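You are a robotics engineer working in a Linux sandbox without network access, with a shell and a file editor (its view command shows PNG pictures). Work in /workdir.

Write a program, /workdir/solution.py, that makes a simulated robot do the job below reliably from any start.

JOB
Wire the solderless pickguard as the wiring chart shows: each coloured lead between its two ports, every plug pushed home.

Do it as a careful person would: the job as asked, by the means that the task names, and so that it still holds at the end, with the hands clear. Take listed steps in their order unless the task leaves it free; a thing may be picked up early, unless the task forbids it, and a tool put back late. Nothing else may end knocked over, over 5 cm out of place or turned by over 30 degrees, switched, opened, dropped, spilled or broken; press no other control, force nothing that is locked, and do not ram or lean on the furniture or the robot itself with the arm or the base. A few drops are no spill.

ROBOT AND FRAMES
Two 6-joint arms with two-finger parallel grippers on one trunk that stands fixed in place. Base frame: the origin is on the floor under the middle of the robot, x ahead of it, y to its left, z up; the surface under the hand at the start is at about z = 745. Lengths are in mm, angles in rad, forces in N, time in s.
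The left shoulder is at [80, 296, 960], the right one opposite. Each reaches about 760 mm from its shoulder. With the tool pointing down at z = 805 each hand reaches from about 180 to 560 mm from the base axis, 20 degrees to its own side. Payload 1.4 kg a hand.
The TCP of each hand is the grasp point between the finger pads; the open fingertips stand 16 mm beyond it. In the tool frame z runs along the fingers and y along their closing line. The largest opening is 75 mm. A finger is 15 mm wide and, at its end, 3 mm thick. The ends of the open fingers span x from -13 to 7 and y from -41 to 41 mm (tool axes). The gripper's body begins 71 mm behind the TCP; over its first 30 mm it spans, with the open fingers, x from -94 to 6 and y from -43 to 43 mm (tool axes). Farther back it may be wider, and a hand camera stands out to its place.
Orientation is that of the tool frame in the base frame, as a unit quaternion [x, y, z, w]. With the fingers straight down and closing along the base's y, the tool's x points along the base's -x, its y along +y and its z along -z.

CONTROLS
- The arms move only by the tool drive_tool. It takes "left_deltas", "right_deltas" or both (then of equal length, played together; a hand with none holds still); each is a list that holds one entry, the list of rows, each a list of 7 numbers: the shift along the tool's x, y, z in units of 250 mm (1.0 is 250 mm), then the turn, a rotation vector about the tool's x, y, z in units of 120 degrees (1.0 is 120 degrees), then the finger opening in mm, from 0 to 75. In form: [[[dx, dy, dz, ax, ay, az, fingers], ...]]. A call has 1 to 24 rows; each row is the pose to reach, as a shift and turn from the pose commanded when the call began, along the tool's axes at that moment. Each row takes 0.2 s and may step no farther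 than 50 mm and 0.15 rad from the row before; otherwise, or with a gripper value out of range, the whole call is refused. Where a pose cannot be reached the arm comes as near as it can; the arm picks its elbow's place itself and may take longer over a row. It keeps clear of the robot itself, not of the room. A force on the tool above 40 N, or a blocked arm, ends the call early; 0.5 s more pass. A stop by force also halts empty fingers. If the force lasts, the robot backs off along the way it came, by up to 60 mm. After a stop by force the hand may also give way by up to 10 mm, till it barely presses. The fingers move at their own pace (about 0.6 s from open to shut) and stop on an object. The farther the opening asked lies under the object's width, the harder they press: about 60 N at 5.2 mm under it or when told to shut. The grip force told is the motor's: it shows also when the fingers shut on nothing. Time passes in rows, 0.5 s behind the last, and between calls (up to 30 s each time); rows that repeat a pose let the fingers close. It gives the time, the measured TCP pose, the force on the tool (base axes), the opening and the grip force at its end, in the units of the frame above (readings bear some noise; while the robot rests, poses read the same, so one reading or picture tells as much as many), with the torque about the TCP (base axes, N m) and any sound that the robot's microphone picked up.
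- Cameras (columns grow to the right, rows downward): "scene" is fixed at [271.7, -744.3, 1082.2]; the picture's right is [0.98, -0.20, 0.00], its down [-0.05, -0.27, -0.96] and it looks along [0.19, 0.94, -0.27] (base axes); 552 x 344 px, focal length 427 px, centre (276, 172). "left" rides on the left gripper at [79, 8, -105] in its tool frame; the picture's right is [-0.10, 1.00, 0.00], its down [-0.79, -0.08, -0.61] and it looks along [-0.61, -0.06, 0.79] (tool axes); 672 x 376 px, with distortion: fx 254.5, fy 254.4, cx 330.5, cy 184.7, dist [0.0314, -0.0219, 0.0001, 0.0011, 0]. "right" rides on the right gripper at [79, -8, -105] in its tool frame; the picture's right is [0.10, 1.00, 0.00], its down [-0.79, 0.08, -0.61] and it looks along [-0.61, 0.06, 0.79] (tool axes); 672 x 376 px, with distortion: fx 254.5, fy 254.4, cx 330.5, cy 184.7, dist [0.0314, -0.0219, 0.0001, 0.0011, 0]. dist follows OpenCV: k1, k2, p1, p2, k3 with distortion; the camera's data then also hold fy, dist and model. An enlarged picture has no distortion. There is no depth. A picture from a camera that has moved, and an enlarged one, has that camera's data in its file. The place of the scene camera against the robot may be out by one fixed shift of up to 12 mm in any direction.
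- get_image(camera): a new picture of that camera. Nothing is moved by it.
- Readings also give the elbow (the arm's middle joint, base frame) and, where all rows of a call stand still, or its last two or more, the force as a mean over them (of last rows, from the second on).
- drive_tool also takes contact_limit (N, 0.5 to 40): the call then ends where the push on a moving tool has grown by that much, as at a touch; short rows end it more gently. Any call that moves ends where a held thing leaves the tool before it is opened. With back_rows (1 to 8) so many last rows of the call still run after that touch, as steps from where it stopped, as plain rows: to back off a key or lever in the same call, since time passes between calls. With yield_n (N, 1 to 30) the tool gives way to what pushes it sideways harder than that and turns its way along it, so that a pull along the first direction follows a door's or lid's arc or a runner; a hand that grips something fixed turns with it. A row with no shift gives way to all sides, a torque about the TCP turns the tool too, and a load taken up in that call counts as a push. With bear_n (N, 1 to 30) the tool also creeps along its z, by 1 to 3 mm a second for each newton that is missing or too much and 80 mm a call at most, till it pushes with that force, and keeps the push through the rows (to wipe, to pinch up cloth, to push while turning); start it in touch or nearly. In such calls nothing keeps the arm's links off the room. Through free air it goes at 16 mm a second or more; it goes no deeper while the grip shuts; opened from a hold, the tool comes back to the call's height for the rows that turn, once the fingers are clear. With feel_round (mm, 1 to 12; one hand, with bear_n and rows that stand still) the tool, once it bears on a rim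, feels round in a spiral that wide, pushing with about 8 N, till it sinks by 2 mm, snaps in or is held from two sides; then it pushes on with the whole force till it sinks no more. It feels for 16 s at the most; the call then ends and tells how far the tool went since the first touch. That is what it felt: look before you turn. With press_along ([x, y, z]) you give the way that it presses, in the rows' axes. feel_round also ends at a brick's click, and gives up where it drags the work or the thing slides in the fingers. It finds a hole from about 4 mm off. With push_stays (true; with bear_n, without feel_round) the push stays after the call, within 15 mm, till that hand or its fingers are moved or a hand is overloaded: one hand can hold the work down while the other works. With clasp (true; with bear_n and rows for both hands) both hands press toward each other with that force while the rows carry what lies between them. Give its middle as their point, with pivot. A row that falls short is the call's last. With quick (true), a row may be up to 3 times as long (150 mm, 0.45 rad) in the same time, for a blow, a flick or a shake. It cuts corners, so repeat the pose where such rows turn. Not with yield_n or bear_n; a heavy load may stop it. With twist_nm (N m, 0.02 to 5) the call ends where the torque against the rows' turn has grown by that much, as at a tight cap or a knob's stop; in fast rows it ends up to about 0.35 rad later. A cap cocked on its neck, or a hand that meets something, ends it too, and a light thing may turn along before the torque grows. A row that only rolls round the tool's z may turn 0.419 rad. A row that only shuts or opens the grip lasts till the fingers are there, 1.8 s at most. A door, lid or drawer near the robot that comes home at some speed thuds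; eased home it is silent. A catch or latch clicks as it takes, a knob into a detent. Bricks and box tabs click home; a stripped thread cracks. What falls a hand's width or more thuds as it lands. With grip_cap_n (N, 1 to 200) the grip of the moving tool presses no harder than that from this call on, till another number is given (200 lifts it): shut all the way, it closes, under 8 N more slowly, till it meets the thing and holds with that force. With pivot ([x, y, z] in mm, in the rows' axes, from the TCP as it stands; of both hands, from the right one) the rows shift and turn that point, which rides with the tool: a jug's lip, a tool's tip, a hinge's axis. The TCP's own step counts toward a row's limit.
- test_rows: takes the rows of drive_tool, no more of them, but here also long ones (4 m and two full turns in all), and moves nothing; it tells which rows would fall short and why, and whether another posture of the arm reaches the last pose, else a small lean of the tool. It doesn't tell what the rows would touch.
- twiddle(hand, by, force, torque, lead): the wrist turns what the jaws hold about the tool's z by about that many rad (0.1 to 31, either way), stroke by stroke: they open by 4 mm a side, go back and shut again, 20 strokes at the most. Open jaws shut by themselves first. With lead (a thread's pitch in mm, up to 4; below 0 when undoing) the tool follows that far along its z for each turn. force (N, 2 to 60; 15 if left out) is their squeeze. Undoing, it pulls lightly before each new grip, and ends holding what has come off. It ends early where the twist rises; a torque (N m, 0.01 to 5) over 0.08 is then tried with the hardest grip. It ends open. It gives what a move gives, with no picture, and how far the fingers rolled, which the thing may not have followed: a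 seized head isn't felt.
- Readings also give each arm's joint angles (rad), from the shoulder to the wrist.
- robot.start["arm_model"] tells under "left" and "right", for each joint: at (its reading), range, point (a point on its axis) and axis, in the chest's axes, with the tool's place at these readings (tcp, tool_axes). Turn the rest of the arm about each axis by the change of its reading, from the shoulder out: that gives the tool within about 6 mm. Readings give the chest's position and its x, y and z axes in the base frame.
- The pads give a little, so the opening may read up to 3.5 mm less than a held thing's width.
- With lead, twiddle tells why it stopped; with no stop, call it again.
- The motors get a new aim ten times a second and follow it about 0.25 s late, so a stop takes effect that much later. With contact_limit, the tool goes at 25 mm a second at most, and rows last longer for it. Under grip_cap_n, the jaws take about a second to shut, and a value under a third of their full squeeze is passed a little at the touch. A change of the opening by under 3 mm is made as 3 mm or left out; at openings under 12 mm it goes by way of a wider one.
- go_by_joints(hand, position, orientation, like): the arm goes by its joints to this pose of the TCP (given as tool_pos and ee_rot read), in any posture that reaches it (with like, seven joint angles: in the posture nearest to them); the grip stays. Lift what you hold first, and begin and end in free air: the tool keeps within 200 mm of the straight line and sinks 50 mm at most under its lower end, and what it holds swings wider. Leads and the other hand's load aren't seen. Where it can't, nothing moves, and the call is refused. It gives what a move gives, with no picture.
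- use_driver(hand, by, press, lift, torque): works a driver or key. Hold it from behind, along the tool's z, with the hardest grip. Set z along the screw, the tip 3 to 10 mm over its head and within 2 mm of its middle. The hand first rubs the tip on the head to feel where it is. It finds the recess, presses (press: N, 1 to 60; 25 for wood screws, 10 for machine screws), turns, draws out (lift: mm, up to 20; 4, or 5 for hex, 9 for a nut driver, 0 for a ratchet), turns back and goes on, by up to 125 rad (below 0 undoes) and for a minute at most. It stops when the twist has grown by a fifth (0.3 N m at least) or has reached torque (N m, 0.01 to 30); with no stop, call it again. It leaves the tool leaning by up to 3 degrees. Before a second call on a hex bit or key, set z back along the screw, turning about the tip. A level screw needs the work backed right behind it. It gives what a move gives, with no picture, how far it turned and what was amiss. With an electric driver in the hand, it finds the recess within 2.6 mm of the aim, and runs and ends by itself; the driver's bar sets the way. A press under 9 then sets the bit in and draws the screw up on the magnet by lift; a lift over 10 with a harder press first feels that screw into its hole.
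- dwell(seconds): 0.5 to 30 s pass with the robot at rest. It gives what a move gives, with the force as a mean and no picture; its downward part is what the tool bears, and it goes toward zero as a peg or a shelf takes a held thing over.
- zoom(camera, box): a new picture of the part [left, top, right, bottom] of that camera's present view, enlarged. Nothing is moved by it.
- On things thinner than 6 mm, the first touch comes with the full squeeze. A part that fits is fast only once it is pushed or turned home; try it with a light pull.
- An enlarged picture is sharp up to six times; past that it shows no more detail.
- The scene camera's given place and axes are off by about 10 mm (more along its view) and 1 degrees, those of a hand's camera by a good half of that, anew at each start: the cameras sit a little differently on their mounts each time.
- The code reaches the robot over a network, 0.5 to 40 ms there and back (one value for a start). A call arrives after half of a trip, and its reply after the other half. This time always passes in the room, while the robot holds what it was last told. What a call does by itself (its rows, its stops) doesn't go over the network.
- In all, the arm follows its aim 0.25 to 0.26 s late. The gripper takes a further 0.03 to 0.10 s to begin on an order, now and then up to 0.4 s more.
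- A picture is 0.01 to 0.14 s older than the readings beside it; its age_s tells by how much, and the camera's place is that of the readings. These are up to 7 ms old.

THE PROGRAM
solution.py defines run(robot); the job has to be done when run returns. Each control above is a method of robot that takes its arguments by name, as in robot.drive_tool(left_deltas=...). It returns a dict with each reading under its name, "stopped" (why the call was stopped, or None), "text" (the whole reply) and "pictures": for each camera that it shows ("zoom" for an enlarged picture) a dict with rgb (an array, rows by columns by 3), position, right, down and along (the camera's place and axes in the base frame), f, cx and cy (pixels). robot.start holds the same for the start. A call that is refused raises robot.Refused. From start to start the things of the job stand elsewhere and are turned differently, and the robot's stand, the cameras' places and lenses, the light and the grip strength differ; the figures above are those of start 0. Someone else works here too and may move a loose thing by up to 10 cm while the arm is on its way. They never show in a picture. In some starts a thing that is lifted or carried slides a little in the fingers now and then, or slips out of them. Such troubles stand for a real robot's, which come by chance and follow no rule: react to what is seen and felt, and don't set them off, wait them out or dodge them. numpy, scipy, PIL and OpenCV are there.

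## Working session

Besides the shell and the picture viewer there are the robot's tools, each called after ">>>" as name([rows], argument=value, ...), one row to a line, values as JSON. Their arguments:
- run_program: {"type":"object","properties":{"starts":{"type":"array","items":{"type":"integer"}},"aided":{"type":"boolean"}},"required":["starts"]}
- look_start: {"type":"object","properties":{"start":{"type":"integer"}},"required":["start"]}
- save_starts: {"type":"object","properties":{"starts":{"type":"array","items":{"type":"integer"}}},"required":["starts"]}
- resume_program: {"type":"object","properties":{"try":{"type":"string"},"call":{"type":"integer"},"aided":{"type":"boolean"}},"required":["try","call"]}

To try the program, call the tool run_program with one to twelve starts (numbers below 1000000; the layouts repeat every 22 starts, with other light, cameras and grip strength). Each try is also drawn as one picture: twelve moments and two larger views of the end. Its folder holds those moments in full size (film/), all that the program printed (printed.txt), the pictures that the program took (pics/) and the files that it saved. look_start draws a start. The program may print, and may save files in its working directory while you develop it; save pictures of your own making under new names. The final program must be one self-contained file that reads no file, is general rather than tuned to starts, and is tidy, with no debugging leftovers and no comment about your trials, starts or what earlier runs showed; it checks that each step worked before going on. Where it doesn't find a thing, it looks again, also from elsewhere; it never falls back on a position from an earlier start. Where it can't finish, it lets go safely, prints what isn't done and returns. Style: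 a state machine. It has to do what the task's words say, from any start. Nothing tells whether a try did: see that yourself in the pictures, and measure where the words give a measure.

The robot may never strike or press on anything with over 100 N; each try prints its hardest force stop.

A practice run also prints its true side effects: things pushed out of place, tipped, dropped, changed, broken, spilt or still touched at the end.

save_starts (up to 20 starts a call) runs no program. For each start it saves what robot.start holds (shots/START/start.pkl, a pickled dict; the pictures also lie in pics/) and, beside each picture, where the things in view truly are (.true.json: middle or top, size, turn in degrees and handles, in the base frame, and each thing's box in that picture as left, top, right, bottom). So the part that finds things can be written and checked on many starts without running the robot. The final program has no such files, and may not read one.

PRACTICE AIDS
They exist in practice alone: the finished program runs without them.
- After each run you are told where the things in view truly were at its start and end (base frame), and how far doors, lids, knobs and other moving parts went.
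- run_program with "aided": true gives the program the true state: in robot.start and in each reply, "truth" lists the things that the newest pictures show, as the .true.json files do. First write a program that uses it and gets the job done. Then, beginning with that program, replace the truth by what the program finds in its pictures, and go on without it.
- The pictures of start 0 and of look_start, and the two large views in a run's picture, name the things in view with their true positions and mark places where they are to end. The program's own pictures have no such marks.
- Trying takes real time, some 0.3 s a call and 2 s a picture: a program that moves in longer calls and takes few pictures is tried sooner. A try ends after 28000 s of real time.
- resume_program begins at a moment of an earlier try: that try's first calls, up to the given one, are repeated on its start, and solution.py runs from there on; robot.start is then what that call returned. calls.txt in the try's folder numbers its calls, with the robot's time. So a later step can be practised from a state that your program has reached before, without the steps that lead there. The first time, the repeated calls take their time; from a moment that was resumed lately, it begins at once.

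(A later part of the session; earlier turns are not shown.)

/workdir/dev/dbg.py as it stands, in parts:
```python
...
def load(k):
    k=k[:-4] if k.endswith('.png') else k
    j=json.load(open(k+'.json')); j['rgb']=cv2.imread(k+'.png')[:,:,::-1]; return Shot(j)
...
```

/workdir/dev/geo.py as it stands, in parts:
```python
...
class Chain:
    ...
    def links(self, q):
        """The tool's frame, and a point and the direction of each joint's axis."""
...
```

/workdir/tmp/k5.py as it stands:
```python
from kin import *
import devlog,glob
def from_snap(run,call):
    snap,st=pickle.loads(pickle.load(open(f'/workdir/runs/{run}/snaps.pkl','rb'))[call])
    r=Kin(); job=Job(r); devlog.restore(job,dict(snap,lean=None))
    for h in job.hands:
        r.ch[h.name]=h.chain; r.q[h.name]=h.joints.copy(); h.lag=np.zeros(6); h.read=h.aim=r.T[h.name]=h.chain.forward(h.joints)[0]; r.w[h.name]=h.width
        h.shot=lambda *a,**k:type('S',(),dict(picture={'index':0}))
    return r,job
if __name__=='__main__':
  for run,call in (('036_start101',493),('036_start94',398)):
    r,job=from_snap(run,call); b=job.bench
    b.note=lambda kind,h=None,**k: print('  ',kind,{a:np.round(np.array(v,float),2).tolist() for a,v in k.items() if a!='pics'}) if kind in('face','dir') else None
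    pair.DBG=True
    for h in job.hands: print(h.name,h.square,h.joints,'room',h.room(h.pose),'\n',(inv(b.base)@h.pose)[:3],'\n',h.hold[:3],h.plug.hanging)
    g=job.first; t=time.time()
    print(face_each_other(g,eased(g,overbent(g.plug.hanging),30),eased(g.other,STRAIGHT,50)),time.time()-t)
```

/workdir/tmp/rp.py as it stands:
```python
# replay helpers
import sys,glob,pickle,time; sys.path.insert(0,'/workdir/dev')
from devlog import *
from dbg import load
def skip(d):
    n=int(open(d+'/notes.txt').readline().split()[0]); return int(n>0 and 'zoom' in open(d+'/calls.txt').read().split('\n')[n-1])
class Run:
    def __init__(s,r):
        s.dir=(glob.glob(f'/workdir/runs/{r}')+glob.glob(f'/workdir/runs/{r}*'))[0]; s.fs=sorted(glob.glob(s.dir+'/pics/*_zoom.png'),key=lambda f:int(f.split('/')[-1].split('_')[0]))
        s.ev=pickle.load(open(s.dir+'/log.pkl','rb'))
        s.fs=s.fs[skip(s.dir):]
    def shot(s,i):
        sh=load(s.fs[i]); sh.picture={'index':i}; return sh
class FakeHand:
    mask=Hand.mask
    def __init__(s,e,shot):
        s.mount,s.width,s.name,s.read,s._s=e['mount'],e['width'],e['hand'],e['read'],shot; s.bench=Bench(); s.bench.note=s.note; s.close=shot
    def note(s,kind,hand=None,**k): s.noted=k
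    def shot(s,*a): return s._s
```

```bash
cd /workdir; grep -nE "=====|TROUBLE|arrange|face|release|no way|spread" runs/038_start211/notes.txt | tail -50 | cut -c1-260
```

```text
215:282 t388.9 ===== LIFT black ['BATTERY', 'JACK 9V'] real 706 cpu 64
216:284 t394.8 ===== CATCH black ['BATTERY', 'JACK 9V'] real 716 cpu 65
221:294 t419.5 ===== LOWER black ['BATTERY', 'JACK 9V'] real 759 cpu 74
225:299 t424.3 ===== SEAT black ['BATTERY', 'JACK 9V'] real 772 cpu 74
238:316 t445.4 ===== SEAT black ['BATTERY', 'JACK 9V'] real 807 cpu 75
252:333 t469.4 ===== CHOOSE black ['BATTERY', 'JACK 9V'] real 844 cpu 76
253:333 t469.4 ===== TAKE purple ['VOLUME OUT', 'JACK SIG'] real 844 cpu 76
259:341 t474.2 ===== TAKE purple ['VOLUME OUT', 'JACK SIG'] real 852 cpu 76
265:349 t479.1 ===== TAKE purple ['VOLUME OUT', 'JACK SIG'] real 861 cpu 77
266:349 t479.1 ===== FETCH purple ['VOLUME OUT', 'JACK SIG'] real 861 cpu 77
276:365 t503.4 ===== LIFT purple ['VOLUME OUT', 'JACK SIG'] real 902 cpu 93
277:367 t508.6 ===== CATCH purple ['VOLUME OUT', 'JACK SIG'] real 910 cpu 93
279:370 t517.2 l      no way u=[ 0.62 -0.01 -0.78] looks=1
280:373 t531.1 ===== CATCH purple ['VOLUME OUT', 'JACK SIG'] real 944 cpu 100
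282:377 t541.9 l      arrange u=[ 0.54 -0.07 -0.84] tool=[1. 0. 0.] pads=[ 0. -1. -0.] score=1.12 at=[ 450. -110. 1250.] turn=15.0 rise=0.0 n=14
286:387 t576.4 ===== EXCHANGE purple ['VOLUME OUT', 'JACK SIG'] real 1028 cpu 117
287:389 t584.6 l      face cost=239.9 along=[-0.47  0.88  0.  ] leaving=[0.89 0.02 0.46] n=29
288:389 t584.6 l      release limit=0
299:406 t604.6 ===== CATCH purple ['VOLUME OUT', 'JACK SIG'] real 1078 cpu 118
301:409 t610.9 l      arrange u=[ 0.67  0.59 -0.44] tool=[ 0.34  0.   -0.94] pads=[0. 1. 0.] score=0.94 at=[ 420. -110. 1330.] turn=45.0 rise=34.0 n=31
303:415 t634.4 l      no way u=[ 0.91 -0.08  0.42] looks=1
304:419 t649.1 ===== CATCH purple ['VOLUME OUT', 'JACK SIG'] real 1147 cpu 130
307:425 t665.7 !!!!! TROUBLE the purple plug is not seen hanging from its cord
309:426 t665.7 ===== RECOVER purple ['VOLUME OUT', 'JACK SIG'] real 1210 cpu 145
310:432 t686.7 ===== LIFT purple ['VOLUME OUT', 'JACK SIG'] real 1229 cpu 145
311:432 t686.7 ===== CATCH purple ['VOLUME OUT', 'JACK SIG'] real 1229 cpu 145
313:436 t697.5 l      arrange u=[0.91 0.07 0.42] tool=[0. 1. 0.] pads=[ 0. -0.  1.] score=1.12 at=[ 405.  -95. 1090.] turn=0.0 rise=0.0 n=44
317:446 t731.4 ===== EXCHANGE purple ['VOLUME OUT', 'JACK SIG'] real 1292 cpu 162
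318:447 t736.9 l      face cost=-15.49 along=[ 0.26  0.42 -0.87] leaving=[ 0.97  0.19 -0.12] n=40
319:447 t736.9 l      release limit=15
333:468 t760.9 ===== CATCH purple ['VOLUME OUT', 'JACK SIG'] real 1344 cpu 164
335:471 t768.2 l      no way u=[ 0.99 -0.    0.13] looks=1
336:474 t780.8 ===== CATCH purple ['VOLUME OUT', 'JACK SIG'] real 1377 cpu 170
338:478 t791.8 l      arrange u=[0.99 0.06 0.1 ] tool=[ 0.47  0.   -0.88] pads=[0. 1. 0.] score=0.92 at=[ 470. -110. 1180.] turn=-15.0 rise=0.0 n=3
344:490 t823.4 !!!!! TROUBLE stopped in row 4 (left hand): the arm was blocked (arm near the other arm); the commanded pose is now the measured one
346:491 t823.4 ===== RECOVER purple ['VOLUME OUT', 'JACK SIG'] real 1447 cpu 183
347:493 t825.6 ===== LOWER purple ['VOLUME OUT', 'JACK SIG'] real 1450 cpu 183
353:498 t829.8 !!!!! TROUBLE the right hand cannot reach where it is to go
355:499 t829.8 ===== RECOVER purple ['VOLUME OUT', 'JACK SIG'] real 1461 cpu 183
356:501 t832.0 ===== LOWER purple ['VOLUME OUT', 'JACK SIG'] real 1465 cpu 183
362:506 t835.6 !!!!! TROUBLE the right hand cannot reach where it is to go
364:507 t835.6 ===== RECOVER purple ['VOLUME OUT', 'JACK SIG'] real 1476 cpu 183
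367:509 t837.9 ===== LOWER purple ['VOLUME OUT', 'JACK SIG'] real 1483 cpu 183
373:514 t841.5 !!!!! TROUBLE the right hand cannot reach where it is to go
375:515 t841.5 ===== RECOVER purple ['VOLUME OUT', 'JACK SIG'] real 1495 cpu 183
378:517 t843.8 ===== LOWER purple ['VOLUME OUT', 'JACK SIG'] real 1501 cpu 183
382:520 t846.1 !!!!! TROUBLE stopped in row 2 (right hand): the force on the tool passed its limit at 40 N (the readings are from after the stop) (hand on the other arm); the commanded pose is now the measured one
384:521 t846.1 ===== RECOVER purple ['VOLUME OUT', 'JACK SIG'] real 1509 cpu 183
387:523 t848.4 ===== LOWER purple ['VOLUME OUT', 'JACK SIG'] real 1515 cpu 183
389:524 t849.6 !!!!! TROUBLE stopped in row 4 (right hand): the force on the tool passed its limit at 52 N (the readings are from after the stop) (hand on the other arm); the commanded pose is now the measured one
```

```bash
cd /workdir; grep -n -B12 -A14 "passed its limit" runs/038_start199/notes.txt | cut -c1-260
```

```text
89-120 t170.3 r     held [ 3.09  0.   19.63] lean 10.6 a -0.0 t -1.5 score 3.12 [50]
90-120 t170.3 r      sunk nose=[ 0.49 -0.19 -7.28] F=[1.5 0.7 6.7]
91-122 t173.3 ===== SEAT black ['VOLUME OUT', 'BATTERY'] real 356 cpu 30
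92-124 t176.4 l   fix [ 59.78  -4.5  120.8 ] jump [-0.31 -0.08 -0.88] 0.1 deg share 0.86 681 [51] w 10.6
93-124 t176.4 l      carry tilt=0 stops=0 of=0
94-126 t180.2 l   fix [-20.29 -52.44  95.84] jump [0.92 0.28 0.81] 0.2 deg share 0.85 1452 [52] w 10.6
95-129 t182.3 l   fix [-23.62 -52.72  87.36] jump [-1.36 -1.15 -0.64] 0.3 deg share 0.79 1624 [53, 54] w 10.6
96-129 t182.3 l     held [ 4.77  0.   19.44] lean 20.3 a 0.1 t -0.5 score 3.57 [54]
97-129 t182.3 l      line miss=[-1.07 -0.73  3.4 ] F=[ 1.7 -1.  -0.4]
98-130 t184.8 l      line miss=[-0.56 -0.53  3.87]
99-131 t186.9 l      line miss=[0.56 0.78 2.92]
100-136 t195.2 l      push depth=27 force=27.0 snapped=False
101:137 t196.1 l drive ['heard: snap', 'stopped in row 3 (left hand): the force on the tool passed its limit at 40 N (the readings are from after the stop); the commanded pose is now the measured one'] stopped in row 3 (left hand): the force on the tool passed
102-141 t200.5 l      push depth=26.0 force=20.7 snapped=True
103-144 t201.8 l   fix [-21.19 -52.    76.31] jump [ 0.46 -0.37  1.49] 0.2 deg share 0.78 1479 [55, 56] w 10.6
104-144 t201.8 l     held [ 4.83  0.   19.41] lean 20.8 a -0.0 t 0.5 score 2.81 [56]
105-144 t201.8 l      sunk nose=[ 0.13  0.13 -7.73] F=[-3.5  3.   4.9]
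106-146 t204.8 ===== CHOOSE black ['VOLUME OUT', 'BATTERY'] real 406 cpu 31
107-146 t204.8 ===== WALK black ['VOLUME OUT', 'BATTERY'] real 406 cpu 31
108-149 t211.3 r   fix [-19.35 -54.08 141.75] jump [ 0.74 -0.86 -0.78] 0.2 deg share 0.87 1499 [57] w 23.8
109-152 t212.4 r   fix [-20.87 -53.33 100.02] jump [-0.23  0.54 -0.12] 0.2 deg share 0.84 1520 [58, 59] w 23.8
110-152 t212.4 r     standing ('black', 1, 'VOLUME OUT') [-20.01 -52.01  56.87] up [-0.24  0.13] yaw -1 share 0.75 179 [59]
111-154 t214.9 r   fix [-21.92 -52.49  78.26] jump [ 0.05 -0.39 -0.13] 0.1 deg share 0.86 1338 [60] w 23.8
112-156 t218.2 r drive ['heard: pop'] None F [ 0.7  0.1 -0.3] w 10.9
113-158 t218.2 r   fix [-22.33 -52.51  90.19] jump [ 0.22 -0.29 -0.81] 0.2 deg share 0.83 1555 [61, 62] w 10.9
114-158 t218.2 r     held [ 2.57  0.   21.17] lean 11.5 a -0.1 t 0.0 score 3.62 [62]
115-158 t218.2 ===== SEAT black ['VOLUME OUT', 'JACK 9V'] real 427 cpu 32
```

```bash
cd /workdir; sed -n 265,400p runs/038_start211/notes.txt | grep -v taut | cut -c1-250
```

```text
349 t479.1 ===== TAKE purple ['VOLUME OUT', 'JACK SIG'] real 861 cpu 77
349 t479.1 ===== FETCH purple ['VOLUME OUT', 'JACK SIG'] real 861 cpu 77
351 t481.7 r   fix [ -87.59 -282.37  189.98] jump [-0.02 -1.64 -0.11] 0.3 deg share 0.81 1596 [149] w 74.6
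353 t482.6 r   fix [ -89.54 -280.64  189.75] jump [-0.18 -0.13 -0.19] 0.0 deg share 0.81 1592 [150] w 74.6
354 t482.6 r     loose  [ -84.28 -312.74   22.41] up [10.73 -3.18] yaw -16 share 0.92 200 [151] merit 1.18 off 19 deg [  4.09   0.97 -12.64]
355 t482.6 r     loose  [  57.37 -345.02    3.69] up [ 55.96 -10.38] yaw 7 share 0.66 228 [152] merit 0.90 off 84 deg [  2.12  -4.14 -10.92]
357 t491.2 r   fix [ -82.53 -313.86  140.46] jump [ 0.21 -0.07 -0.24] 0.1 deg share 0.80 890 [153] w 25.0
359 t492.3 r   fix [ -84.21 -311.77   93.05] jump [0.05 1.41 0.43] 0.3 deg share 0.75 593 [154] w 25.0
360 t492.3 r     loose  [ -83.48 -312.84   20.77] up [11.15 -1.64] yaw -16 share 0.80 219 [155] merit 1.05 off 2 deg [ 0.05 -0.37  1.78]
362 t497.4 r     loose  [ -83.42 -313.16   20.13] up [11.17 -1.72] yaw -16 share 0.82 219 [156] merit 0.98 off 0 deg [-0.3  -0.29  0.58]
364 t500.1 r     loose  [ -84.01 -312.43   21.27] up [10.46 -1.71] yaw -16 share 0.70 218 [157] merit 0.56 off 1 deg [ 0.63  0.14 -1.34]
365 t503.4 ===== LIFT purple ['VOLUME OUT', 'JACK SIG'] real 902 cpu 93
367 t508.6 ===== CATCH purple ['VOLUME OUT', 'JACK SIG'] real 910 cpu 93
370 t517.2 l     loose  [ 104.74 -165.96  461.1 ] up [-27.6   22.79] yaw 140 share 0.80 205 [158] merit 1.09 off 52 deg [ 2.34  9.63 12.25]
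370 t517.2 l      no way u=[ 0.62 -0.01 -0.78] looks=1
373 t531.1 ===== CATCH purple ['VOLUME OUT', 'JACK SIG'] real 944 cpu 100
377 t541.9 l     loose  [ 127.66 -212.58  467.89] up [ 27.26 -15.07] yaw -38 share 0.92 224 [159] merit 1.44 off 167 deg [18.62 31.99 -0.34]
377 t541.9 l      arrange u=[ 0.54 -0.07 -0.84] tool=[1. 0. 0.] pads=[ 0. -1. -0.] score=1.12 at=[ 450. -110. 1250.] turn=15.0 rise=0.0 n=14
382 t564.2 l     loose  [  73.53 -162.74  518.15] up [27.19 -7.44] yaw -24 share 0.97 195 [160] merit 1.58 off 4 deg [-2.29  2.63 -0.32]
384 t570.3 l     loose  [  74.13 -161.95  517.24] up [27.25 -7.69] yaw -24 share 0.97 197 [161] merit 1.54 off 0 deg [ 0.8  -0.68 -0.84]
386 t573.2 l     loose  [  73.66 -161.86  517.08] up [27.36 -7.67] yaw -24 share 0.92 194 [162] merit 1.19 off 0 deg [-0.1   0.38 -0.32]
387 t576.4 ===== EXCHANGE purple ['VOLUME OUT', 'JACK SIG'] real 1028 cpu 117
389 t584.6 l      face cost=239.9 along=[-0.47  0.88  0.  ] leaving=[0.89 0.02 0.46] n=29
389 t584.6 l      release limit=0
401 t594.0 l      tight pics=[163, 164]
406 t604.6 ===== CATCH purple ['VOLUME OUT', 'JACK SIG'] real 1078 cpu 118
409 t610.9 l     loose  [  92.22 -173.3   451.23] up [ 3.79 51.3 ] yaw 149 share 0.66 211 [165] merit 1.07 off 59 deg [-13.33   7.58   3.19]
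409 t610.9 l      arrange u=[ 0.67  0.59 -0.44] tool=[ 0.34  0.   -0.94] pads=[0. 1. 0.] score=0.94 at=[ 420. -110. 1330.] turn=45.0 rise=34.0 n=31
415 t634.4 l     loose  [  48.25 -166.84  594.63] up [38.26 35.38] yaw -125 share 0.94 229 [166] merit 1.04 off 107 deg [-2.04  7.32  2.33]
415 t634.4 l      no way u=[ 0.91 -0.08  0.42] looks=1
419 t649.1 ===== CATCH purple ['VOLUME OUT', 'JACK SIG'] real 1147 cpu 130
423 t659.7 l     loose  [ 161.07 -220.    464.41] up [ 30.97 -21.25] yaw -25 share 0.51 228 [167] merit 0.48 off 165 deg [36.56  6.1  13.08]
425 t665.7 l     loose  [ 136.32 -193.71  453.29] up [ 39.28 -28.96] yaw -26 share 0.55 228 [168] merit 0.61 off 168 deg [ 35.7   26.01 -19.33]
425 t665.7 !!!!! TROUBLE the purple plug is not seen hanging from its cord
426 t665.7 SCENE 169
426 t665.7 ===== RECOVER purple ['VOLUME OUT', 'JACK SIG'] real 1210 cpu 145
432 t686.7 ===== LIFT purple ['VOLUME OUT', 'JACK SIG'] real 1229 cpu 145
432 t686.7 ===== CATCH purple ['VOLUME OUT', 'JACK SIG'] real 1229 cpu 145
436 t697.5 l     loose  [  85.19 -203.35  403.97] up [51.53  7.48] yaw 177 share 0.76 260 [170] merit 1.33 off 126 deg [-38.95 -10.17   9.17]
436 t697.5 l      arrange u=[0.91 0.07 0.42] tool=[0. 1. 0.] pads=[ 0. -0.  1.] score=1.12 at=[ 405.  -95. 1090.] turn=0.0 rise=0.0 n=44
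441 t719.1 l     loose  [  33.52 -145.79  343.87] up [50.72  6.73] yaw -180 share 0.85 211 [171] merit 1.52 off 2 deg [ 2.28 -3.49 -3.94]
443 t725.1 l     loose  [  31.68 -145.89  343.77] up [50.63  8.79] yaw -179 share 0.86 207 [172] merit 1.51 off 2 deg [-1.61  0.77  0.47]
445 t727.9 l     loose  [  31.61 -145.41  344.05] up [50.57  8.75] yaw 180 share 0.86 208 [173] merit 1.48 off 1 deg [ 0.16  0.49 -0.21]
446 t731.4 ===== EXCHANGE purple ['VOLUME OUT', 'JACK SIG'] real 1292 cpu 162
447 t736.9 l      face cost=-15.49 along=[ 0.26  0.42 -0.87] leaving=[ 0.97  0.19 -0.12] n=40
447 t736.9 l      release limit=15
462 t749.0 l      tight pics=[174, 175]
468 t760.9 ===== CATCH purple ['VOLUME OUT', 'JACK SIG'] real 1344 cpu 164
471 t768.2 l     loose  [  82.25 -160.7   442.55] up [56.71 -2.91] yaw 178 share 0.81 244 [176] merit 1.62 off 135 deg [-11.47  14.83 -13.55]
471 t768.2 l      no way u=[ 0.99 -0.    0.13] looks=1
474 t780.8 ===== CATCH purple ['VOLUME OUT', 'JACK SIG'] real 1377 cpu 170
478 t791.8 l     loose  [ 139.11 -208.05  457.05] up [-56.22  -9.57] yaw -21 share 0.96 224 [177] merit 1.62 off 58 deg [29.36 21.2  -6.73]
478 t791.8 l      arrange u=[0.99 0.06 0.1 ] tool=[ 0.47  0.   -0.88] pads=[0. 1. 0.] score=0.92 at=[ 470. -110. 1180.] turn=-15.0 rise=0.0 n=3
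483 t811.1 l     loose  [ 109.47 -161.94  436.65] up [-56.77   5.64] yaw -23 share 0.98 201 [178] merit 1.59 off 2 deg [ 1.37 -1.59 -3.19]
485 t816.5 l     loose  [ 109.46 -161.65  437.24] up [-56.79   5.59] yaw -25 share 0.97 195 [179] merit 1.50 off 0 deg [0.36 0.3  0.46]
487 t819.1 l     loose  [ 109.32 -162.15  437.31] up [-56.8    5.71] yaw -26 share 0.92 194 [180] merit 1.34 off 0 deg [-0.51  0.16  0.06]
489 t822.1 l     held [ 6.8   0.   19.57] lean 28.2 a 0.1 t 0.5 score 3.41 [181]
490 t823.4 r drive ['stopped in row 4 (left hand): the arm was blocked (arm near the other arm); the commanded pose is now the measured one'] stopped in row 4 (left hand): the arm was blocked (arm near the other arm); the commanded pose is now the me
490 t823.4 !!!!! TROUBLE stopped in row 4 (left hand): the arm was blocked (arm near the other arm); the commanded pose is now the measured one
491 t823.4 SCENE 182
491 t823.4 ===== RECOVER purple ['VOLUME OUT', 'JACK SIG'] real 1447 cpu 183
493 t825.6 ===== LOWER purple ['VOLUME OUT', 'JACK SIG'] real 1450 cpu 183
494 t826.8 l drive ['right hand out of reach, approached as far as the arm can: row 2 (row 2: the arm would meet the other arm; short by 20.0 mm and 0.07 rad)'] None F [ 1.  -1.9 -0.1] w 10.9
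495 t827.5 l drive ['right hand out of reach, approached as far as the arm can: row 1 (row 1: the arm would meet the other arm; short by 22.0 mm and 0.087 rad)'] None F [ 1.6 -1.1  1. ] w 10.9
496 t828.3 l drive ['right hand out of reach, approached as far as the arm can: row 1 (row 1: the arm would meet the other arm; short by 22.0 mm and 0.087 rad)'] None F [ 0.7 -0.8  0.7] w 10.9
497 t829.0 l drive ['right hand out of reach, approached as far as the arm can: row 1 (row 1: the arm would meet the other arm; short by 22.0 mm and 0.087 rad)'] None F [ 0.6 -0.8  2.5] w 10.9
498 t829.8 l drive ['right hand out of reach, approached as far as the arm can: row 1 (row 1: the arm would meet the other arm; short by 21.0 mm and 0.087 rad)'] None F [ 1.4 -2.6  2.5] w 10.9
498 t829.8 !!!!! TROUBLE the right hand cannot reach where it is to go
499 t829.8 SCENE 183
499 t829.8 ===== RECOVER purple ['VOLUME OUT', 'JACK SIG'] real 1461 cpu 183
501 t832.0 ===== LOWER purple ['VOLUME OUT', 'JACK SIG'] real 1465 cpu 183
502 t832.7 l drive ['right hand out of reach, approached as far as the arm can: row 1 (row 1: the arm would meet the other arm; short by 22.0 mm and 0.087 rad)'] None F [ 1.1 -2.9  4.4] w 10.9
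503 t833.4 l drive ['right hand out of reach, approached as far as the arm can: row 1 (row 1: the arm would meet the other arm; short by 20.0 mm and 0.07 rad)'] None F [ 0.6 -2.4  5.6] w 10.9
504 t834.2 l drive ['right hand out of reach, approached as far as the arm can: row 1 (row 1: the arm would meet the other arm; short by 19.0 mm and 0.07 rad)'] None F [ 0.5 -2.8  6.9] w 10.9
505 t834.9 l drive ['right hand out of reach, approached as far as the arm can: row 1 (row 1: the arm would meet the other arm; short by 18.0 mm and 0.07 rad)', 'the left forearm leant on something, up to 5 N'] None F [-0.3 -2.1  7.5] w 10.9
506 t835.6 l drive ['right hand out of reach, approached as far as the arm can: row 1 (row 1: the arm would meet the other arm; short by 23.0 mm and 0.087 rad)', 'the left forearm leant on something, up to 7 N'] None F [ 0.7 -4.3  9. ] w 10.9
506 t835.6 !!!!! TROUBLE the right hand cannot reach where it is to go
507 t835.6 SCENE 184
507 t835.6 ===== RECOVER purple ['VOLUME OUT', 'JACK SIG'] real 1476 cpu 183
508 t836.7 l drive ['the left forearm leant on something, up to 8 N'] None F [-1.4 -2.7  9.5] w 10.9
509 t837.9 r drive ['the left forearm leant on something, up to 7 N'] None F [ 5.2  6.3 -8.3] w 10.9
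509 t837.9 ===== LOWER purple ['VOLUME OUT', 'JACK SIG'] real 1483 cpu 183
510 t838.6 l drive ['right hand out of reach, approached as far as the arm can: row 1 (row 1: the arm would meet the other arm; short by 23.0 mm and 0.087 rad)', 'the left forearm leant on something, up to 10 N'] None F [ 0.3 -4.4 11.3] w 10.9
511 t839.3 l drive ['right hand out of reach, approached as far as the arm can: row 1 (row 1: the arm would meet the other arm; short by 23.0 mm and 0.105 rad)', 'the left forearm leant on something, up to 14 N'] None F [-0.3 -4.6 12.8] w 10.9
512 t840.1 l drive ['right hand out of reach, approached as far as the arm can: row 1 (row 1: the arm would meet the other arm; short by 22.0 mm and 0.087 rad)', 'the left forearm leant on something, up to 16 N'] None F [ 0.3 -6.9 14.9] w 10.9
513 t840.8 l drive ['right hand out of reach, approached as far as the arm can: row 1 (row 1: the arm would meet the other arm; short by 21.0 mm and 0.087 rad)', 'the left forearm leant on something, up to 18 N'] None F [ 0.7 -7.2 15.9] w 10.9
514 t841.5 l drive ['right hand out of reach, approached as far as the arm can: row 1 (row 1: the arm would meet the other arm; short by 19.0 mm and 0.087 rad)', 'the left forearm leant on something, up to 21 N'] None F [ 0.5 -8.3 18.1] w 10.9
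514 t841.5 !!!!! TROUBLE the right hand cannot reach where it is to go
515 t841.5 SCENE 185
515 t841.5 ===== RECOVER purple ['VOLUME OUT', 'JACK SIG'] real 1495 cpu 183
516 t842.7 l drive ['the left forearm leant on something, up to 21 N'] None F [-0.5 -8.2 17.1] w 10.9
517 t843.8 r drive ['the left forearm leant on something, up to 21 N'] None F [ 13.   17.9 -12.7] w 10.9
517 t843.8 ===== LOWER purple ['VOLUME OUT', 'JACK SIG'] real 1501 cpu 183
518 t844.5 l drive ['right hand out of reach, approached as far as the arm can: row 1 (row 1: the arm would meet the other arm; short by 15.0 mm and 0.052 rad)', 'the left forearm leant on something, up to 26 N'] None F [ 0.5 -8.8 17.3] w 10.9
519 t845.2 l drive ['right hand out of reach, approached as far as the arm can: row 1 (row 1: the arm would meet the other arm; short by 18.0 mm and 0.087 rad)', 'the left forearm leant on something, up to 32 N', 'hardest press of base, trunk or arm 
520 t846.1 l drive ['right hand out of reach, approached as far as the arm can: row 1 (row 1: the arm would meet the other arm; short by 15.0 mm and 0.07 rad)', 'the left forearm leant on something, up to 35 N', 'hardest press of base, trunk or arm s
520 t846.1 !!!!! TROUBLE stopped in row 2 (right hand): the force on the tool passed its limit at 40 N (the readings are from after the stop) (hand on the other arm); the commanded pose is now the measured one
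521 t846.1 SCENE 186
521 t846.1 ===== RECOVER purple ['VOLUME OUT', 'JACK SIG'] real 1509 cpu 183
522 t847.3 l drive ['the left forearm leant on something, up to 7 N', 'hardest press of base, trunk or arm so far: 35 N'] None F [-0.3 -3.5  3.7] w 10.9
523 t848.4 r drive ['the left forearm leant on something, up to 7 N', 'hardest press of base, trunk or arm so far: 35 N'] None F [ 3.9  4.2 -3. ] w 10.9
523 t848.4 ===== LOWER purple ['VOLUME OUT', 'JACK SIG'] real 1515 cpu 183
524 t849.6 l drive ['the left forearm leant on something, up to 44 N', 'hardest press of base, trunk or arm so far: 43 N', 'stopped in row 4 (right hand): the force on the tool passed its limit at 52 N (the readings are from after the stop) (hand on 
524 t849.6 !!!!! TROUBLE stopped in row 4 (right hand): the force on the tool passed its limit at 52 N (the readings are from after the stop) (hand on the other arm); the commanded pose is now the measured one
525 t849.6 SCENE 187
525 t849.6 END real 1519 cpu 183
```

```bash
cd /workdir; cat dev/plugs.py; cat tmp/mo.py
```

```text
from bench import *

# ---------------------------------------------------------------------------
# Seeing plugs: in a hole, between the pads, and free
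# ---------------------------------------------------------------------------


def sight_standing(hand, plug, camera):
    """The frame of a plug in its hole, from the last enlarged picture; None if it is not there."""
    fits, loose = [], plug.hole in RACK_HOLES
    for yaw in (0, -18, 18) if loose else (0,):
        prior = inv(plug.frame_in(plug.hole) @ turn("z", yaw)) @ camera
        information = doubt(inv(prior), *(((1.2, 1.2, 0.4), (4, 4, 10)) if loose else ((0.05, 0.3, 1.5), (1, 0.3, 2))))
        fits.append(Fit([hand.close], standing_plug, prior, information, (14, 10, 6, 4, 3, 2, 2)))
    best = max(fits, key=lambda fit: fit.good)
    hand.bench.note('standing', hand, fit=best, plug=plug, frame=camera @ inv(best.camera))  # DEV
    return camera @ inv(best.camera) if best.share > 0.36 and best.count > 50 else None


def looks_empty(hand, port):
    """Whether the last enlarged picture shows the dark mouth of a port in its white top."""
    mouth = np.mgrid[-1:2, -2:3, 0:1].reshape(3, -1).T
    rim = [*product((-4, 4), range(-4, 5, 2), [0]), *product((-2, 0, 2), (-5.2, 5.2), [0])]
    dark, light = (colour_at(hand.close, hand.pose @ hand.mount, HOLES[port] + points) for points in (mouth, rim))
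    return dark is not None and light is not None and dark.mean() < 0.45 * light.min()


def sight_held(hand):
    """Find how the plug sits between the pads, from its four level edges in the last enlarged picture.

    How far it is from the camera hardly shows, and is kept; but a long shift is taken as a slide along its axis.
    """
    shot, eye, middle = hand.close, hand.mount[:3, 3], apply(hand.hold, MIDDLE)
    sight = unit((middle - eye) * (1, 0, 1))
    across, steps, clear = np.cross((0, 1, 0), sight), np.arange(-24, 24, 0.1), []
    for strip in (np.arange(-2.4, 2.5, 0.2), np.r_[-5.1:-4.1:0.1, 4.2:5.2:0.1]):
        grid = middle + steps[:, None, None] * across + strip[:, None] * (0, 1, 0)
        profile = np.log(shot.sample(shot.smooth, shot.project(apply(inv(hand.mount), grid))) + 12).mean(1)
        change = np.linalg.norm(np.roll(profile, 3, 0) - np.roll(profile, -3, 0), axis=1)
        clear.append(change / (change + 0.17))
    corners = (-1.6, 0, -6.6), (-4, 0, 1), (-4.45, 0, BODY), (4, 0, 15.8)
    tilts, shifts = np.arange(-15, 15.1, 0.5), np.arange(-7, 7.01, 0.1)
    seen = np.array([apply(about(middle, turn("y", tilt)) @ hand.hold, corners) for tilt in tilts]) - eye
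    places = (seen @ across + (0.4, 1, 0, -1)) / (seen @ sight) * ((middle - eye) @ sight)
    score = sum(np.interp(places[:, k, None] + shifts, steps, profile)
                for k, profile in enumerate((clear[0], clear[1], (clear[0] + clear[1]) / 2, clear[1])))
    i, j = np.unravel_index((score - 0.03 * shifts ** 2 - 0.013 * tilts[:, None] ** 2).argmax(), score.shape)
    near, axis = np.clip(shifts[j], -2, 2), hand.hold[:3, 2]
    hand.hold = shift(*(near * across + (shifts[j] - near) * axis / (axis @ across))) @ about(middle, turn("y", tilts[i])) @ hand.hold
    hand.bench.note('held', hand, hold=hand.hold, a=shifts[j], t=tilts[i], sc=score[i, j], pics=[shot.picture['index']])  # DEV


def likeness(rgb, colour):
    """From 1 to 0: how like a lead's colour some colours, as shares of white, are."""
    return 1 / (1 + (unlike(rgb, colour) / 3.5) ** 4)


@lru_cache(None)
def plug_looks():
    """A free plug in many attitudes, seen along z: its turn, and for each of its features a place, a map and a weight."""
    looks = []
    for k in range(200):
        view = Rot.from_euler("YZ", (np.arccos(1 - (k + 0.5) / 100), 2.39996 * k)).as_matrix()
        edges = plug_outline(MIDDLE - 180 * view[2])
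        across = np.cross(edges.along, view[2])
        length = np.linalg.norm(across, axis=1).cumsum()
        some = np.searchsorted(length, (np.arange(40) + 0.5) / 40 * length[-1])
        edges, across = edges[some], unit(across[some])
        outward = across * np.sign((across * edges.out).sum(1, keepdims=True))
        points = np.vstack([edges.point + outward * (edges.round[:, None] + mm) for mm in (0, -1.5, 1.5)]) - MIDDLE
        points /= 1 + points @ view[2][:, None] / 180
        parts, weights = 8 + edges.colour.argmin(1), np.float32(np.repeat((1, 0.6, -0.6), 40) * (length[-1] * STEP) ** 0.3)
        for roll in range(0, 360, 12):
            R = turn("z", roll)[:3, :3] @ view
            directions = np.round(np.arctan2(edges.along @ R[1], edges.along @ R[0]) / np.pi * 8).astype(int) % 8
            looks.append((R, points @ R[:2].T, np.r_[directions, parts, parts], weights))
    return looks


class PlugSearch:
    """The search for a free plug in an enlarged picture, near a frame that it is expected to have before the camera.

    `parts` is a second picture. What stands out from the background, and has the lead's colour or is black, shows in its red
    or its green; its blue shows the lead's colour alone.
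    """

    def __init__(self, shot, white, colour, expected, trust):
        self.shot, self.parts, self.expected, self.trust, self.fits = shot, copy(shot), expected, trust, []
        self.point = apply(expected, MIDDLE)
        self.pixels_per_mm = shot.f / self.point[2]
        background = cv2.medianBlur(shot.rgb, min(int(24 * self.pixels_per_mm) * 2 + 1, 255))
        change = np.log((shot.smooth + 12) / (background + 12.0))
        apart = (change.mean(2) / 0.2) ** 2 + change.var(2) / 0.042 ** 2
        body = likeness(shot.smooth / white, colour)
        nose = (1 - body * (colour != "black")) / (1 + ((shot.smooth / white).mean(2) / 0.33) ** 6)
        self.parts.smooth = np.float32(np.dstack([apart / (1 + apart), body, nose]) @ ((60, 60, 0), (40, 0, 100), (0, 40, 0)))

    def feature_maps(self, plane, half):
        """For each square mm of a plane before the camera: the edges in eight directions, the body and the nose."""
        shot, grid = self.shot, np.mgrid[-half:half + 1, -half:half + 1, 0:1].reshape(3, 2 * half + 1, -1).T
        pixels = shot.project(apply(plane, grid))
        rgb, parts = (shot.sample(cv2.GaussianBlur(image, (0, 0), 0.4 * self.pixels_per_mm), pixels)
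                      for image in (shot.smooth, self.parts.smooth))
        gx, gy = (cv2.Sobel(np.log(rgb + 12), -1, *d, ksize=1) for d in ((1, 0), (0, 1)))
        change = np.array([np.linalg.norm(gy * np.cos(a) - gx * np.sin(a), axis=2) for a in np.arange(8) * np.pi / 8])
        change = np.maximum(0, change - np.roll(change, 4, 0))
        maps = [*(cv2.GaussianBlur(c / (c + 0.15), (0, 0), 0.5) for c in change), parts[..., 0] / 100, parts[..., 1] / 100]
        return np.float32(maps) * (shot.inside(pixels) & (shot.sample(shot.covered, pixels) == 0))

    def guesses(self, reach, spread):
        """Frames that the plug may have, within `reach` mm and `spread` degrees of the expected one."""
        right, found, guesses = unit(np.cross((0, 1, 0), self.point)), [], []
        plane = frame(np.c_[right, np.cross(unit(self.point), right), unit(self.point)], self.point)
        windows = sliding_window_view(self.feature_maps(plane, reach + 25), (2 * reach + 1,) * 2, (1, 2))
        attitude = (inv(plane) @ self.expected)[:3, :3]
        for R, places, kinds, weights in plug_looks():
            for scale in (0.88, 1.0, 1.14) if (R * attitude).sum() > 0.99 + 2 * np.cos(spread * DEGREE) else ():
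                x, y = np.round(places.T * scale).astype(int) + 25
                score = np.tensordot(weights, windows[kinds, y, x], 1)
                found.append((score.max(), np.unravel_index(score.argmax(), score.shape), scale, R))
        for _, (row, column), scale, R in sorted(found, key=lambda item: -item[0])[:500]:
            plug = frame(plane[:3, :3] @ R, apply(plane, (column - reach, row - reach, 0)) / scale) @ shift(*-MIDDLE)
            if all(angle(plug, other) > 20 or np.linalg.norm((plug - other)[:2, 3]) > 8 for other in guesses):
                guesses.append(plug)
            if len(guesses) > spread / 5:
                break
        return guesses

    def fit(self, start, way=0):
        """Fit the plug from a guess of its frame: by its outline first (way 0), or by edges farther off (1) or near (2).

        The merit counts the length of the edges that are found, against those that are missing, and the outline's contrast.
        """
        mm, prior = self.pixels_per_mm, inv(start)
        information = doubt(start @ shift(*MIDDLE), 12, 10)
        rough = Fit([self.parts], plug_outline, prior, information, () if way else np.ceil(np.array((3, 2.2, 1.5, 1)) * mm))
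        reaches = np.geomspace(max(3, (0.7, 2.4, 0.9)[way] * mm), 2, 7 if way else 4).round()
        fit = Fit([self.shot], loose_plug, prior, information, reaches, rough.camera)
        if fit.count < 60:
            return
        trace, plug = fit.traces[0], inv(fit.camera)
        edges, view = trace.edges, unit(trace.edges.point)
        length = np.linalg.norm(np.cross(edges.along, view), axis=1) * STEP * self.point[2] / edges.point[:, 2] / 50
        found = np.minimum(1, 3 * fit.clear) / (1 + (fit.miss / max(0.9, 0.16 * mm)) ** 4)
        inside, outside = self.shot.sample(self.parts.smooth, [trace.pixels + s * mm * trace.normal for s in (-1, 1)]) / 100
        contrast = np.where(apply(fit.camera, edges.point)[:, 2] < 0, *(inside - outside).T[1::-1])
        facing = np.clip(np.minimum(-(edges.front * view).sum(1), (edges.back * view).sum(1)) / 0.15, 0, 1)
        fit.merit = length @ np.where(edges.round > 0, found - 0.4 + 0.7 * contrast, (found - 0.1) * facing)
        fit.likeness = inside[:, 2].mean()
        fit.surprise = min(1, angle(plug, self.expected) / 60) + ((plug - self.expected)[2, 3] / 60) ** 2
        self.fits.append(fit)

    def best(self, number):
        """The best fits that differ from each other."""
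        best = []
        for fit in sorted(self.fits, key=lambda fit: self.trust * fit.surprise - fit.merit):
            if len(best) < number and all(angle(fit.camera, other.camera) > 8 for other in best):
                best.append(fit)
        return best

    def run(self, reach, spread):
        """The best fit, or None. The body looks alike from several sides, so the best ones are also tried turned over."""
        guesses, dice = self.guesses(reach, spread), np.random.default_rng(0)
        guesses += [shift(*(apply(guess, MIDDLE) - self.point)) @ self.expected for guess in (self.expected, *guesses[:2])]
        for guess, way in product(guesses, (0, 1)):
            self.fit(guess, way)
        for fit, yaw, flip in product(self.best(2), (0, 90, 180, 270), (0, 180)):
            self.fit(inv(fit.camera) @ about(MIDDLE, turn("z", yaw) @ turn("x", flip)))
        for _ in range(3):
            for fit, way in product(self.best(3), (0, 1, 2) * 2):
                jolt = about(MIDDLE, twist(dice.normal(0, (0.7, 0.7, 0.7, 0.14, 0.14, 0.14))))
                self.fit(shift(*(self.point * dice.normal(0, 0.05))) @ inv(fit.camera) @ jolt, way)
        return next(iter(self.best(1)), None)


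def sight_loose(hand, colour, expected, reach, spread, trust):
    """The frame of a free plug, or None. It is searched within `reach` mm and `spread` degrees of an expected frame.

    `trust` is how much the expected attitude and distance count.
    """
    camera = hand.pose @ hand.mount
    expected = inv(camera) @ expected
    shot = hand.shot(apply(hand.mount @ expected, MIDDLE), np.clip(0.72 * expected[2, 3] / (reach + 14), 1.5, 5.5))
    best = PlugSearch(shot, hand.white, colour, expected, trust).run(reach, spread)
    best and hand.bench.note('loose', hand, fit=best, frame=camera @ inv(best.camera), expected=expected, merit=best.merit, colour=colour, white=hand.white, args=(reach, spread, trust))  # DEV
    return camera @ inv(best.camera) if best and best.merit > 0.3 and best.likeness > 0.2 else None


def patches(hand, colour):
    """Places where the last wide picture shows a patch of a lead's colour, about as big as a plug; the clearest first."""
    shot, camera, bench = hand.wide, hand.pose @ hand.mount, hand.bench
    flat, boxes = np.mgrid[-190:136:2, -430:380:2].reshape(2, -1).T, bench.boxes()
    places = np.c_[flat, bench.clear_height(flat, 0.1) + 7]
    grid = places.reshape(163, -1, 3)
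    seen = apply(inv(camera), grid)
    pixels = shot.project(seen)
    sockets = [apply(inv(camera), [*product(*box.reshape(3, 2))]) for box in boxes if box[5] >= PORT_TOP]
    hidden = shot.covered | shot.silhouette([hull for hull in sockets if hull[:, 2].min() > 10], 1)
    shown = shot.inside(pixels) & (seen[..., 2] > 50) & (shot.sample(hidden, pixels) == 0)
    shown &= ~behind(places, camera[:3, 3], boxes).reshape(shown.shape)
    like = np.float32(likeness(shot.sample(shot.smooth, pixels) / hand.white, colour) * shown)
    score = cv2.blur(cv2.erode(like, np.ones((3, 3))), (3, 3)) - 1.2 * cv2.blur(like, (19, 19))
    peaks = (score > 0.2) & (score >= cv2.dilate(score, np.ones((19, 19))))
    return grid[peaks][np.argsort(-score[peaks])][:5]
# mo.py cols scale overlay(0/1) run:idx[,idx..] ...   crop centre option via env CROP=x0,y0,x1,y1
import os
from rp import *
cols=int(sys.argv[1]); sc=float(sys.argv[2]); ov=int(sys.argv[3]); ims=[]
crop=[int(v) for v in os.environ.get('CROP','0,0,672,378').split(',')]
for a in sys.argv[4:]:
    r,ii=a.split(':'); R=Run(r if '_' in r else os.environ.get('RUN','024')+'_start'+r)
    for i in map(int,ii.split(',')):
        s=R.shot(i); k=sc*672/s.width; im=cv2.resize(s.rgb[:,:,::-1],(int(672*sc),int(378*sc)),interpolation=cv2.INTER_CUBIC if k>1 else cv2.INTER_AREA)
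        g=float(os.environ.get('GAMMA',1)); im=(255*(im/255.)**g).astype(np.uint8)
        for e in R.ev if ov else []:
            if i in e.get('pics',[]) and 'camera' in e:
                fn={'standing':standing_plug,'loose':loose_plug}.get(e['kind'])
                if e['kind'] in('fix','lost') and ov>1:
                    b=Bench(); b.plugs=[Plug(*p) for p in e['plugs'] if p[2]]; fn=b.edges
                if fn:
                    t=Trace(s,fn(e['camera'][:3,3]),e['camera'])
                    for p in t.pixels[::2]: cv2.circle(im,tuple((p*k+(k-1)/2).round().astype(int)),1,(0,255,0) if e['kind'] in('fix','lost') else (255,0,255),-1)
        x0,y0,x1,y1=[int(v*sc) for v in crop]; im=im[y0:y1,x0:x1].copy()
        cv2.putText(im,f'{r[-7:]}:{i}',(5,18),0,.55,(0,255,255),2); ims.append(im)
while len(ims)%cols: ims.append(ims[0]*0)
cv2.imwrite('/workdir/tmp/m.png',np.vstack([np.hstack(ims[k:k+cols]) for k in range(0,len(ims),cols)]))
```

```bash
cd /workdir/tmp; RUN=038 GAMMA=.8 python mo.py 3 0.8 1 211:165,166,167,168,170,176,169,182,187
```

```text
(no output)
```

View /workdir/tmp/m.png

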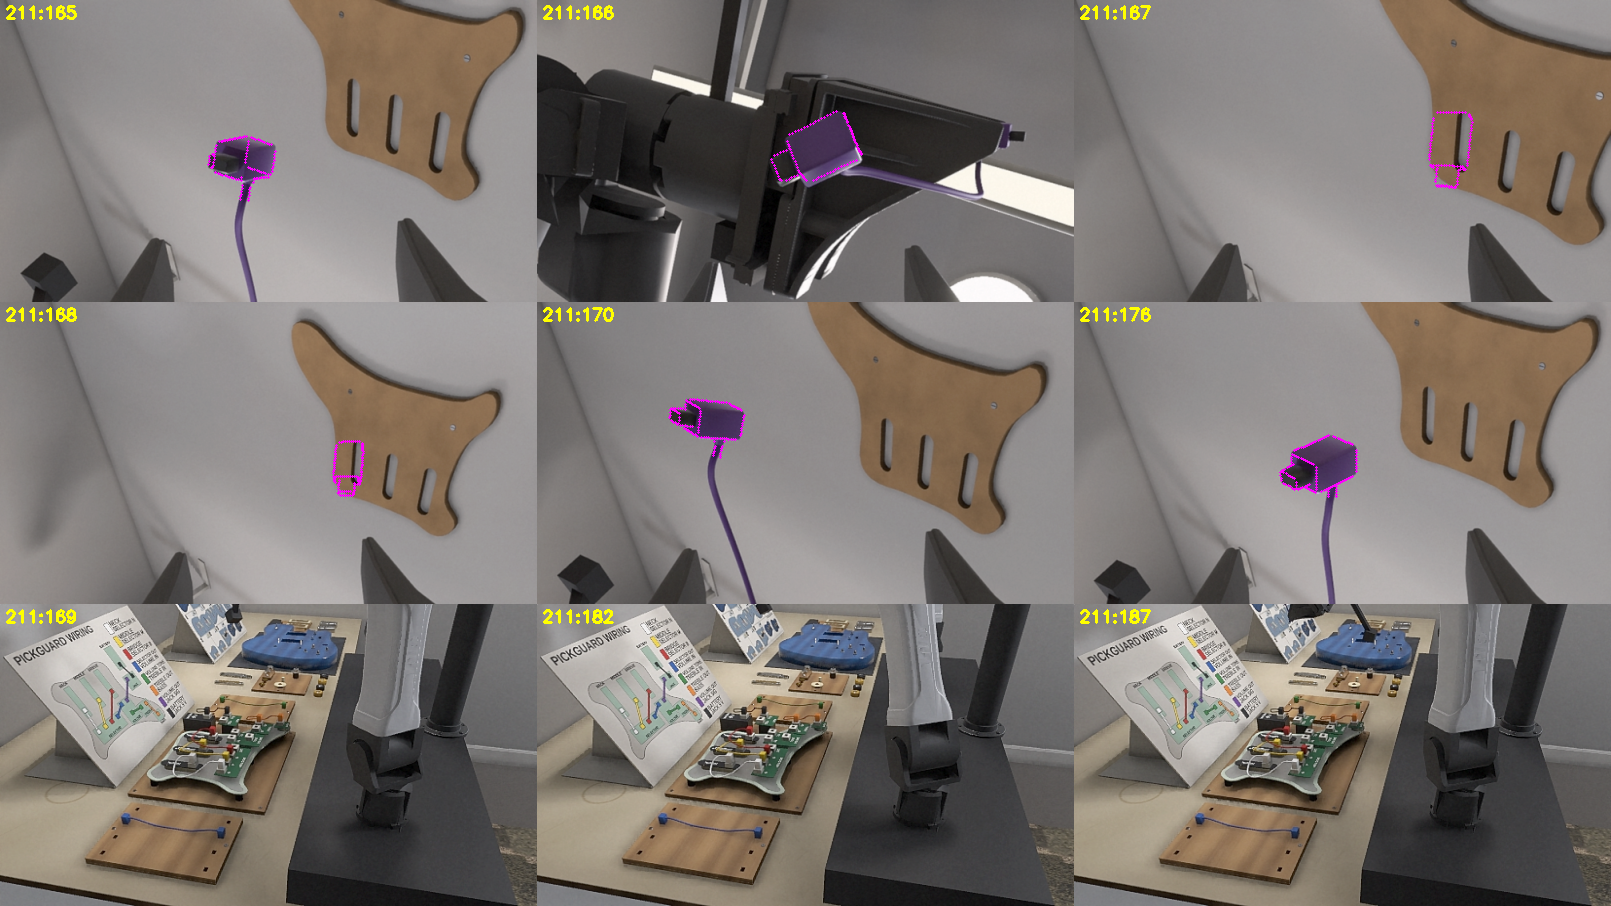

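```bash
cd /workdir/tmp; cat > k11.py <<'E'
from k5 import *
ev=pickle.load(open('/workdir/runs/038_start211/log.pkl','rb'))
for call in (474,491,499,515):
    r,job=from_snap('038_start211',call); b=job.bench
    print(call)
    for h in job.hands:
        T,P,A=h.chain.links(h.joints); print(h.name,h.joints,'\n',P.round(0).tolist(),T[:3,3],T[:3,2],T[:3,0])
for e in ev:
    if 483<=e['n']<=490 and 'joints' in e: print(e['n'],e['kind'],e['hand'],e['joints'])
h=job.hands[0]; print(h.chain.level)
E
python k11.py; grep -E "^(48[0-9]|49[0-1]) " ../runs/038_start211/calls.txt | cut -c1-200; ls ../runs/038_start211/film
```

```text
474
left [-0.13 -0.22  1.98  1.05  1.51 -0.12] 
 [[60.0, 300.0, 919.0], [80.0, 303.0, 960.0], [23.0, 295.0, 1218.0], [273.0, 328.0, 1229.0], [334.0, 335.0, 1172.0], [308.0, 330.0, 1126.0]] [309.22 326.85 987.61] [ 0.33 -0.02 -0.95] [-0.95  0.   -0.33]
right [ 0.23 -0.09  1.23  0.67  1.06 -1.53] 
 [[60.0, -300.0, 919.0], [79.0, -295.0, 960.0], [55.0, -301.0, 1223.0], [246.0, -256.0, 1382.0], [325.0, -238.0, 1403.0], [341.0, -216.0, 1358.0]] [ 463.9  -160.99 1325.35] [ 0.71  0.67 -0.2 ] [ 0.65 -0.74 -0.15]
491
left [ 1.    0.45  1.64 -0.97  2.32 -0.34] 
 [[60.0, 300.0, 919.0], [71.0, 283.0, 960.0], [132.0, 187.0, 1198.0], [263.0, -18.0, 1128.0], [290.0, -59.0, 1196.0], [332.0, -80.0, 1171.0]] [ 467.23 -106.94 1171.4 ] [ 0.93 -0.19  0.32] [ 0.32 -0.04 -0.95]
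right [ 0.69 -0.06  1.26  0.67  2.43  1.39] 
 [[60.0, -300.0, 919.0], [75.0, -287.0, 960.0], [64.0, -297.0, 1224.0], [224.0, -164.0, 1367.0], [288.0, -112.0, 1382.0], [312.0, -126.0, 1337.0]] [ 442.62 -110.59 1293.55] [ 0.96 -0.19 -0.2 ] [ 0.1   0.91 -0.4 ]
499
left [ 1.02  0.27  1.78 -0.47  2.4   0.11] 
 [[60.0, 300.0, 919.0], [70.0, 283.0, 960.0], [108.0, 223.0, 1214.0], [236.0, 14.0, 1154.0], [275.0, -49.0, 1193.0], [309.0, -55.0, 1153.0]] [ 436.86  -83.83 1108.56] [ 0.98 -0.18 -0.01] [-0.02 -0.1  -0.99]
right [ 0.66 -0.13  1.42  0.66  2.29  1.35] 
 [[60.0, -300.0, 919.0], [76.0, -288.0, 960.0], [49.0, -308.0, 1222.0], [223.0, -174.0, 1347.0], [289.0, -123.0, 1356.0], [311.0, -136.0, 1310.0]] [ 433.96 -109.06 1253.43] [ 0.95 -0.1  -0.28] [-0.04  0.89 -0.44]
515
left [0.99 0.17 1.81 0.03 2.29 0.63] 
 [[60.0, 300.0, 919.0], [71.0, 283.0, 960.0], [95.0, 246.0, 1220.0], [231.0, 38.0, 1178.0], [277.0, -32.0, 1182.0], [300.0, -26.0, 1135.0]] [ 404.69  -64.11 1053.24] [ 0.92 -0.21 -0.32] [-0.37 -0.25 -0.9 ]
right [ 0.63 -0.14  1.5   0.7   2.18  1.44] 
 [[60.0, -300.0, 919.0], [76.0, -288.0, 960.0], [47.0, -309.0, 1222.0], [231.0, -175.0, 1331.0], [299.0, -126.0, 1330.0], [316.0, -139.0, 1282.0]] [ 430.88 -103.51 1213.83] [ 0.92 -0.04 -0.39] [-0.12  0.92 -0.38]
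483 loose left [ 1.16  0.46  1.79 -1.33  2.5  -0.59]
485 loose left [ 1.08  0.5   1.68 -1.22  2.44 -0.5 ]
487 loose left [ 1.03  0.54  1.56 -1.11  2.4  -0.46]
489 held left [ 1.03  0.54  1.56 -1.11  2.4  -0.46]
(array([[  -0.  ,    0.  ,    1.  ,  565.28],
       [   0.  ,    1.  ,   -0.  ,  299.82],
       [  -1.  ,    0.  ,   -0.  , 1240.09],
       [   0.  ,    0.  ,    0.  ,    1.  ]]), array([[  60.02,  300.08,  919.2 ],
       [  80.02,  300.06,  960.1 ],
       [  80.06,  300.03, 1224.11],
       [ 324.99,  299.94, 1284.1 ],
       [ 399.01,  299.91, 1323.62],
       [ 434.29,  299.93, 1284.05]]), array([[ 0.,  0., -1.],
       [ 0.,  1.,  0.],
       [ 0.,  1., -0.],
       [ 0.,  1., -0.],
       [ 0., -0.,  1.],
       [-1.,  0.,  0.]]))
480 804.1 s drive_tool
481 805.8 s drive_tool
482 811.1 s drive_tool
483 811.1 s zoom
484 816.5 s drive_tool
485 816.5 s zoom
486 819.1 s drive_tool
487 819.1 s zoom
488 822.1 s drive_tool
489 822.1 s zoom
490 823.4 s drive_tool
491 823.4 s zoom
00_0s.png
01_39s.png
02_66s.png
03_103s.png
04_150s.png
05_188s.png
06_269s.png
07_334s.png
08_463s.png
09_656s.png
10_731s.png
11_850s.png
```

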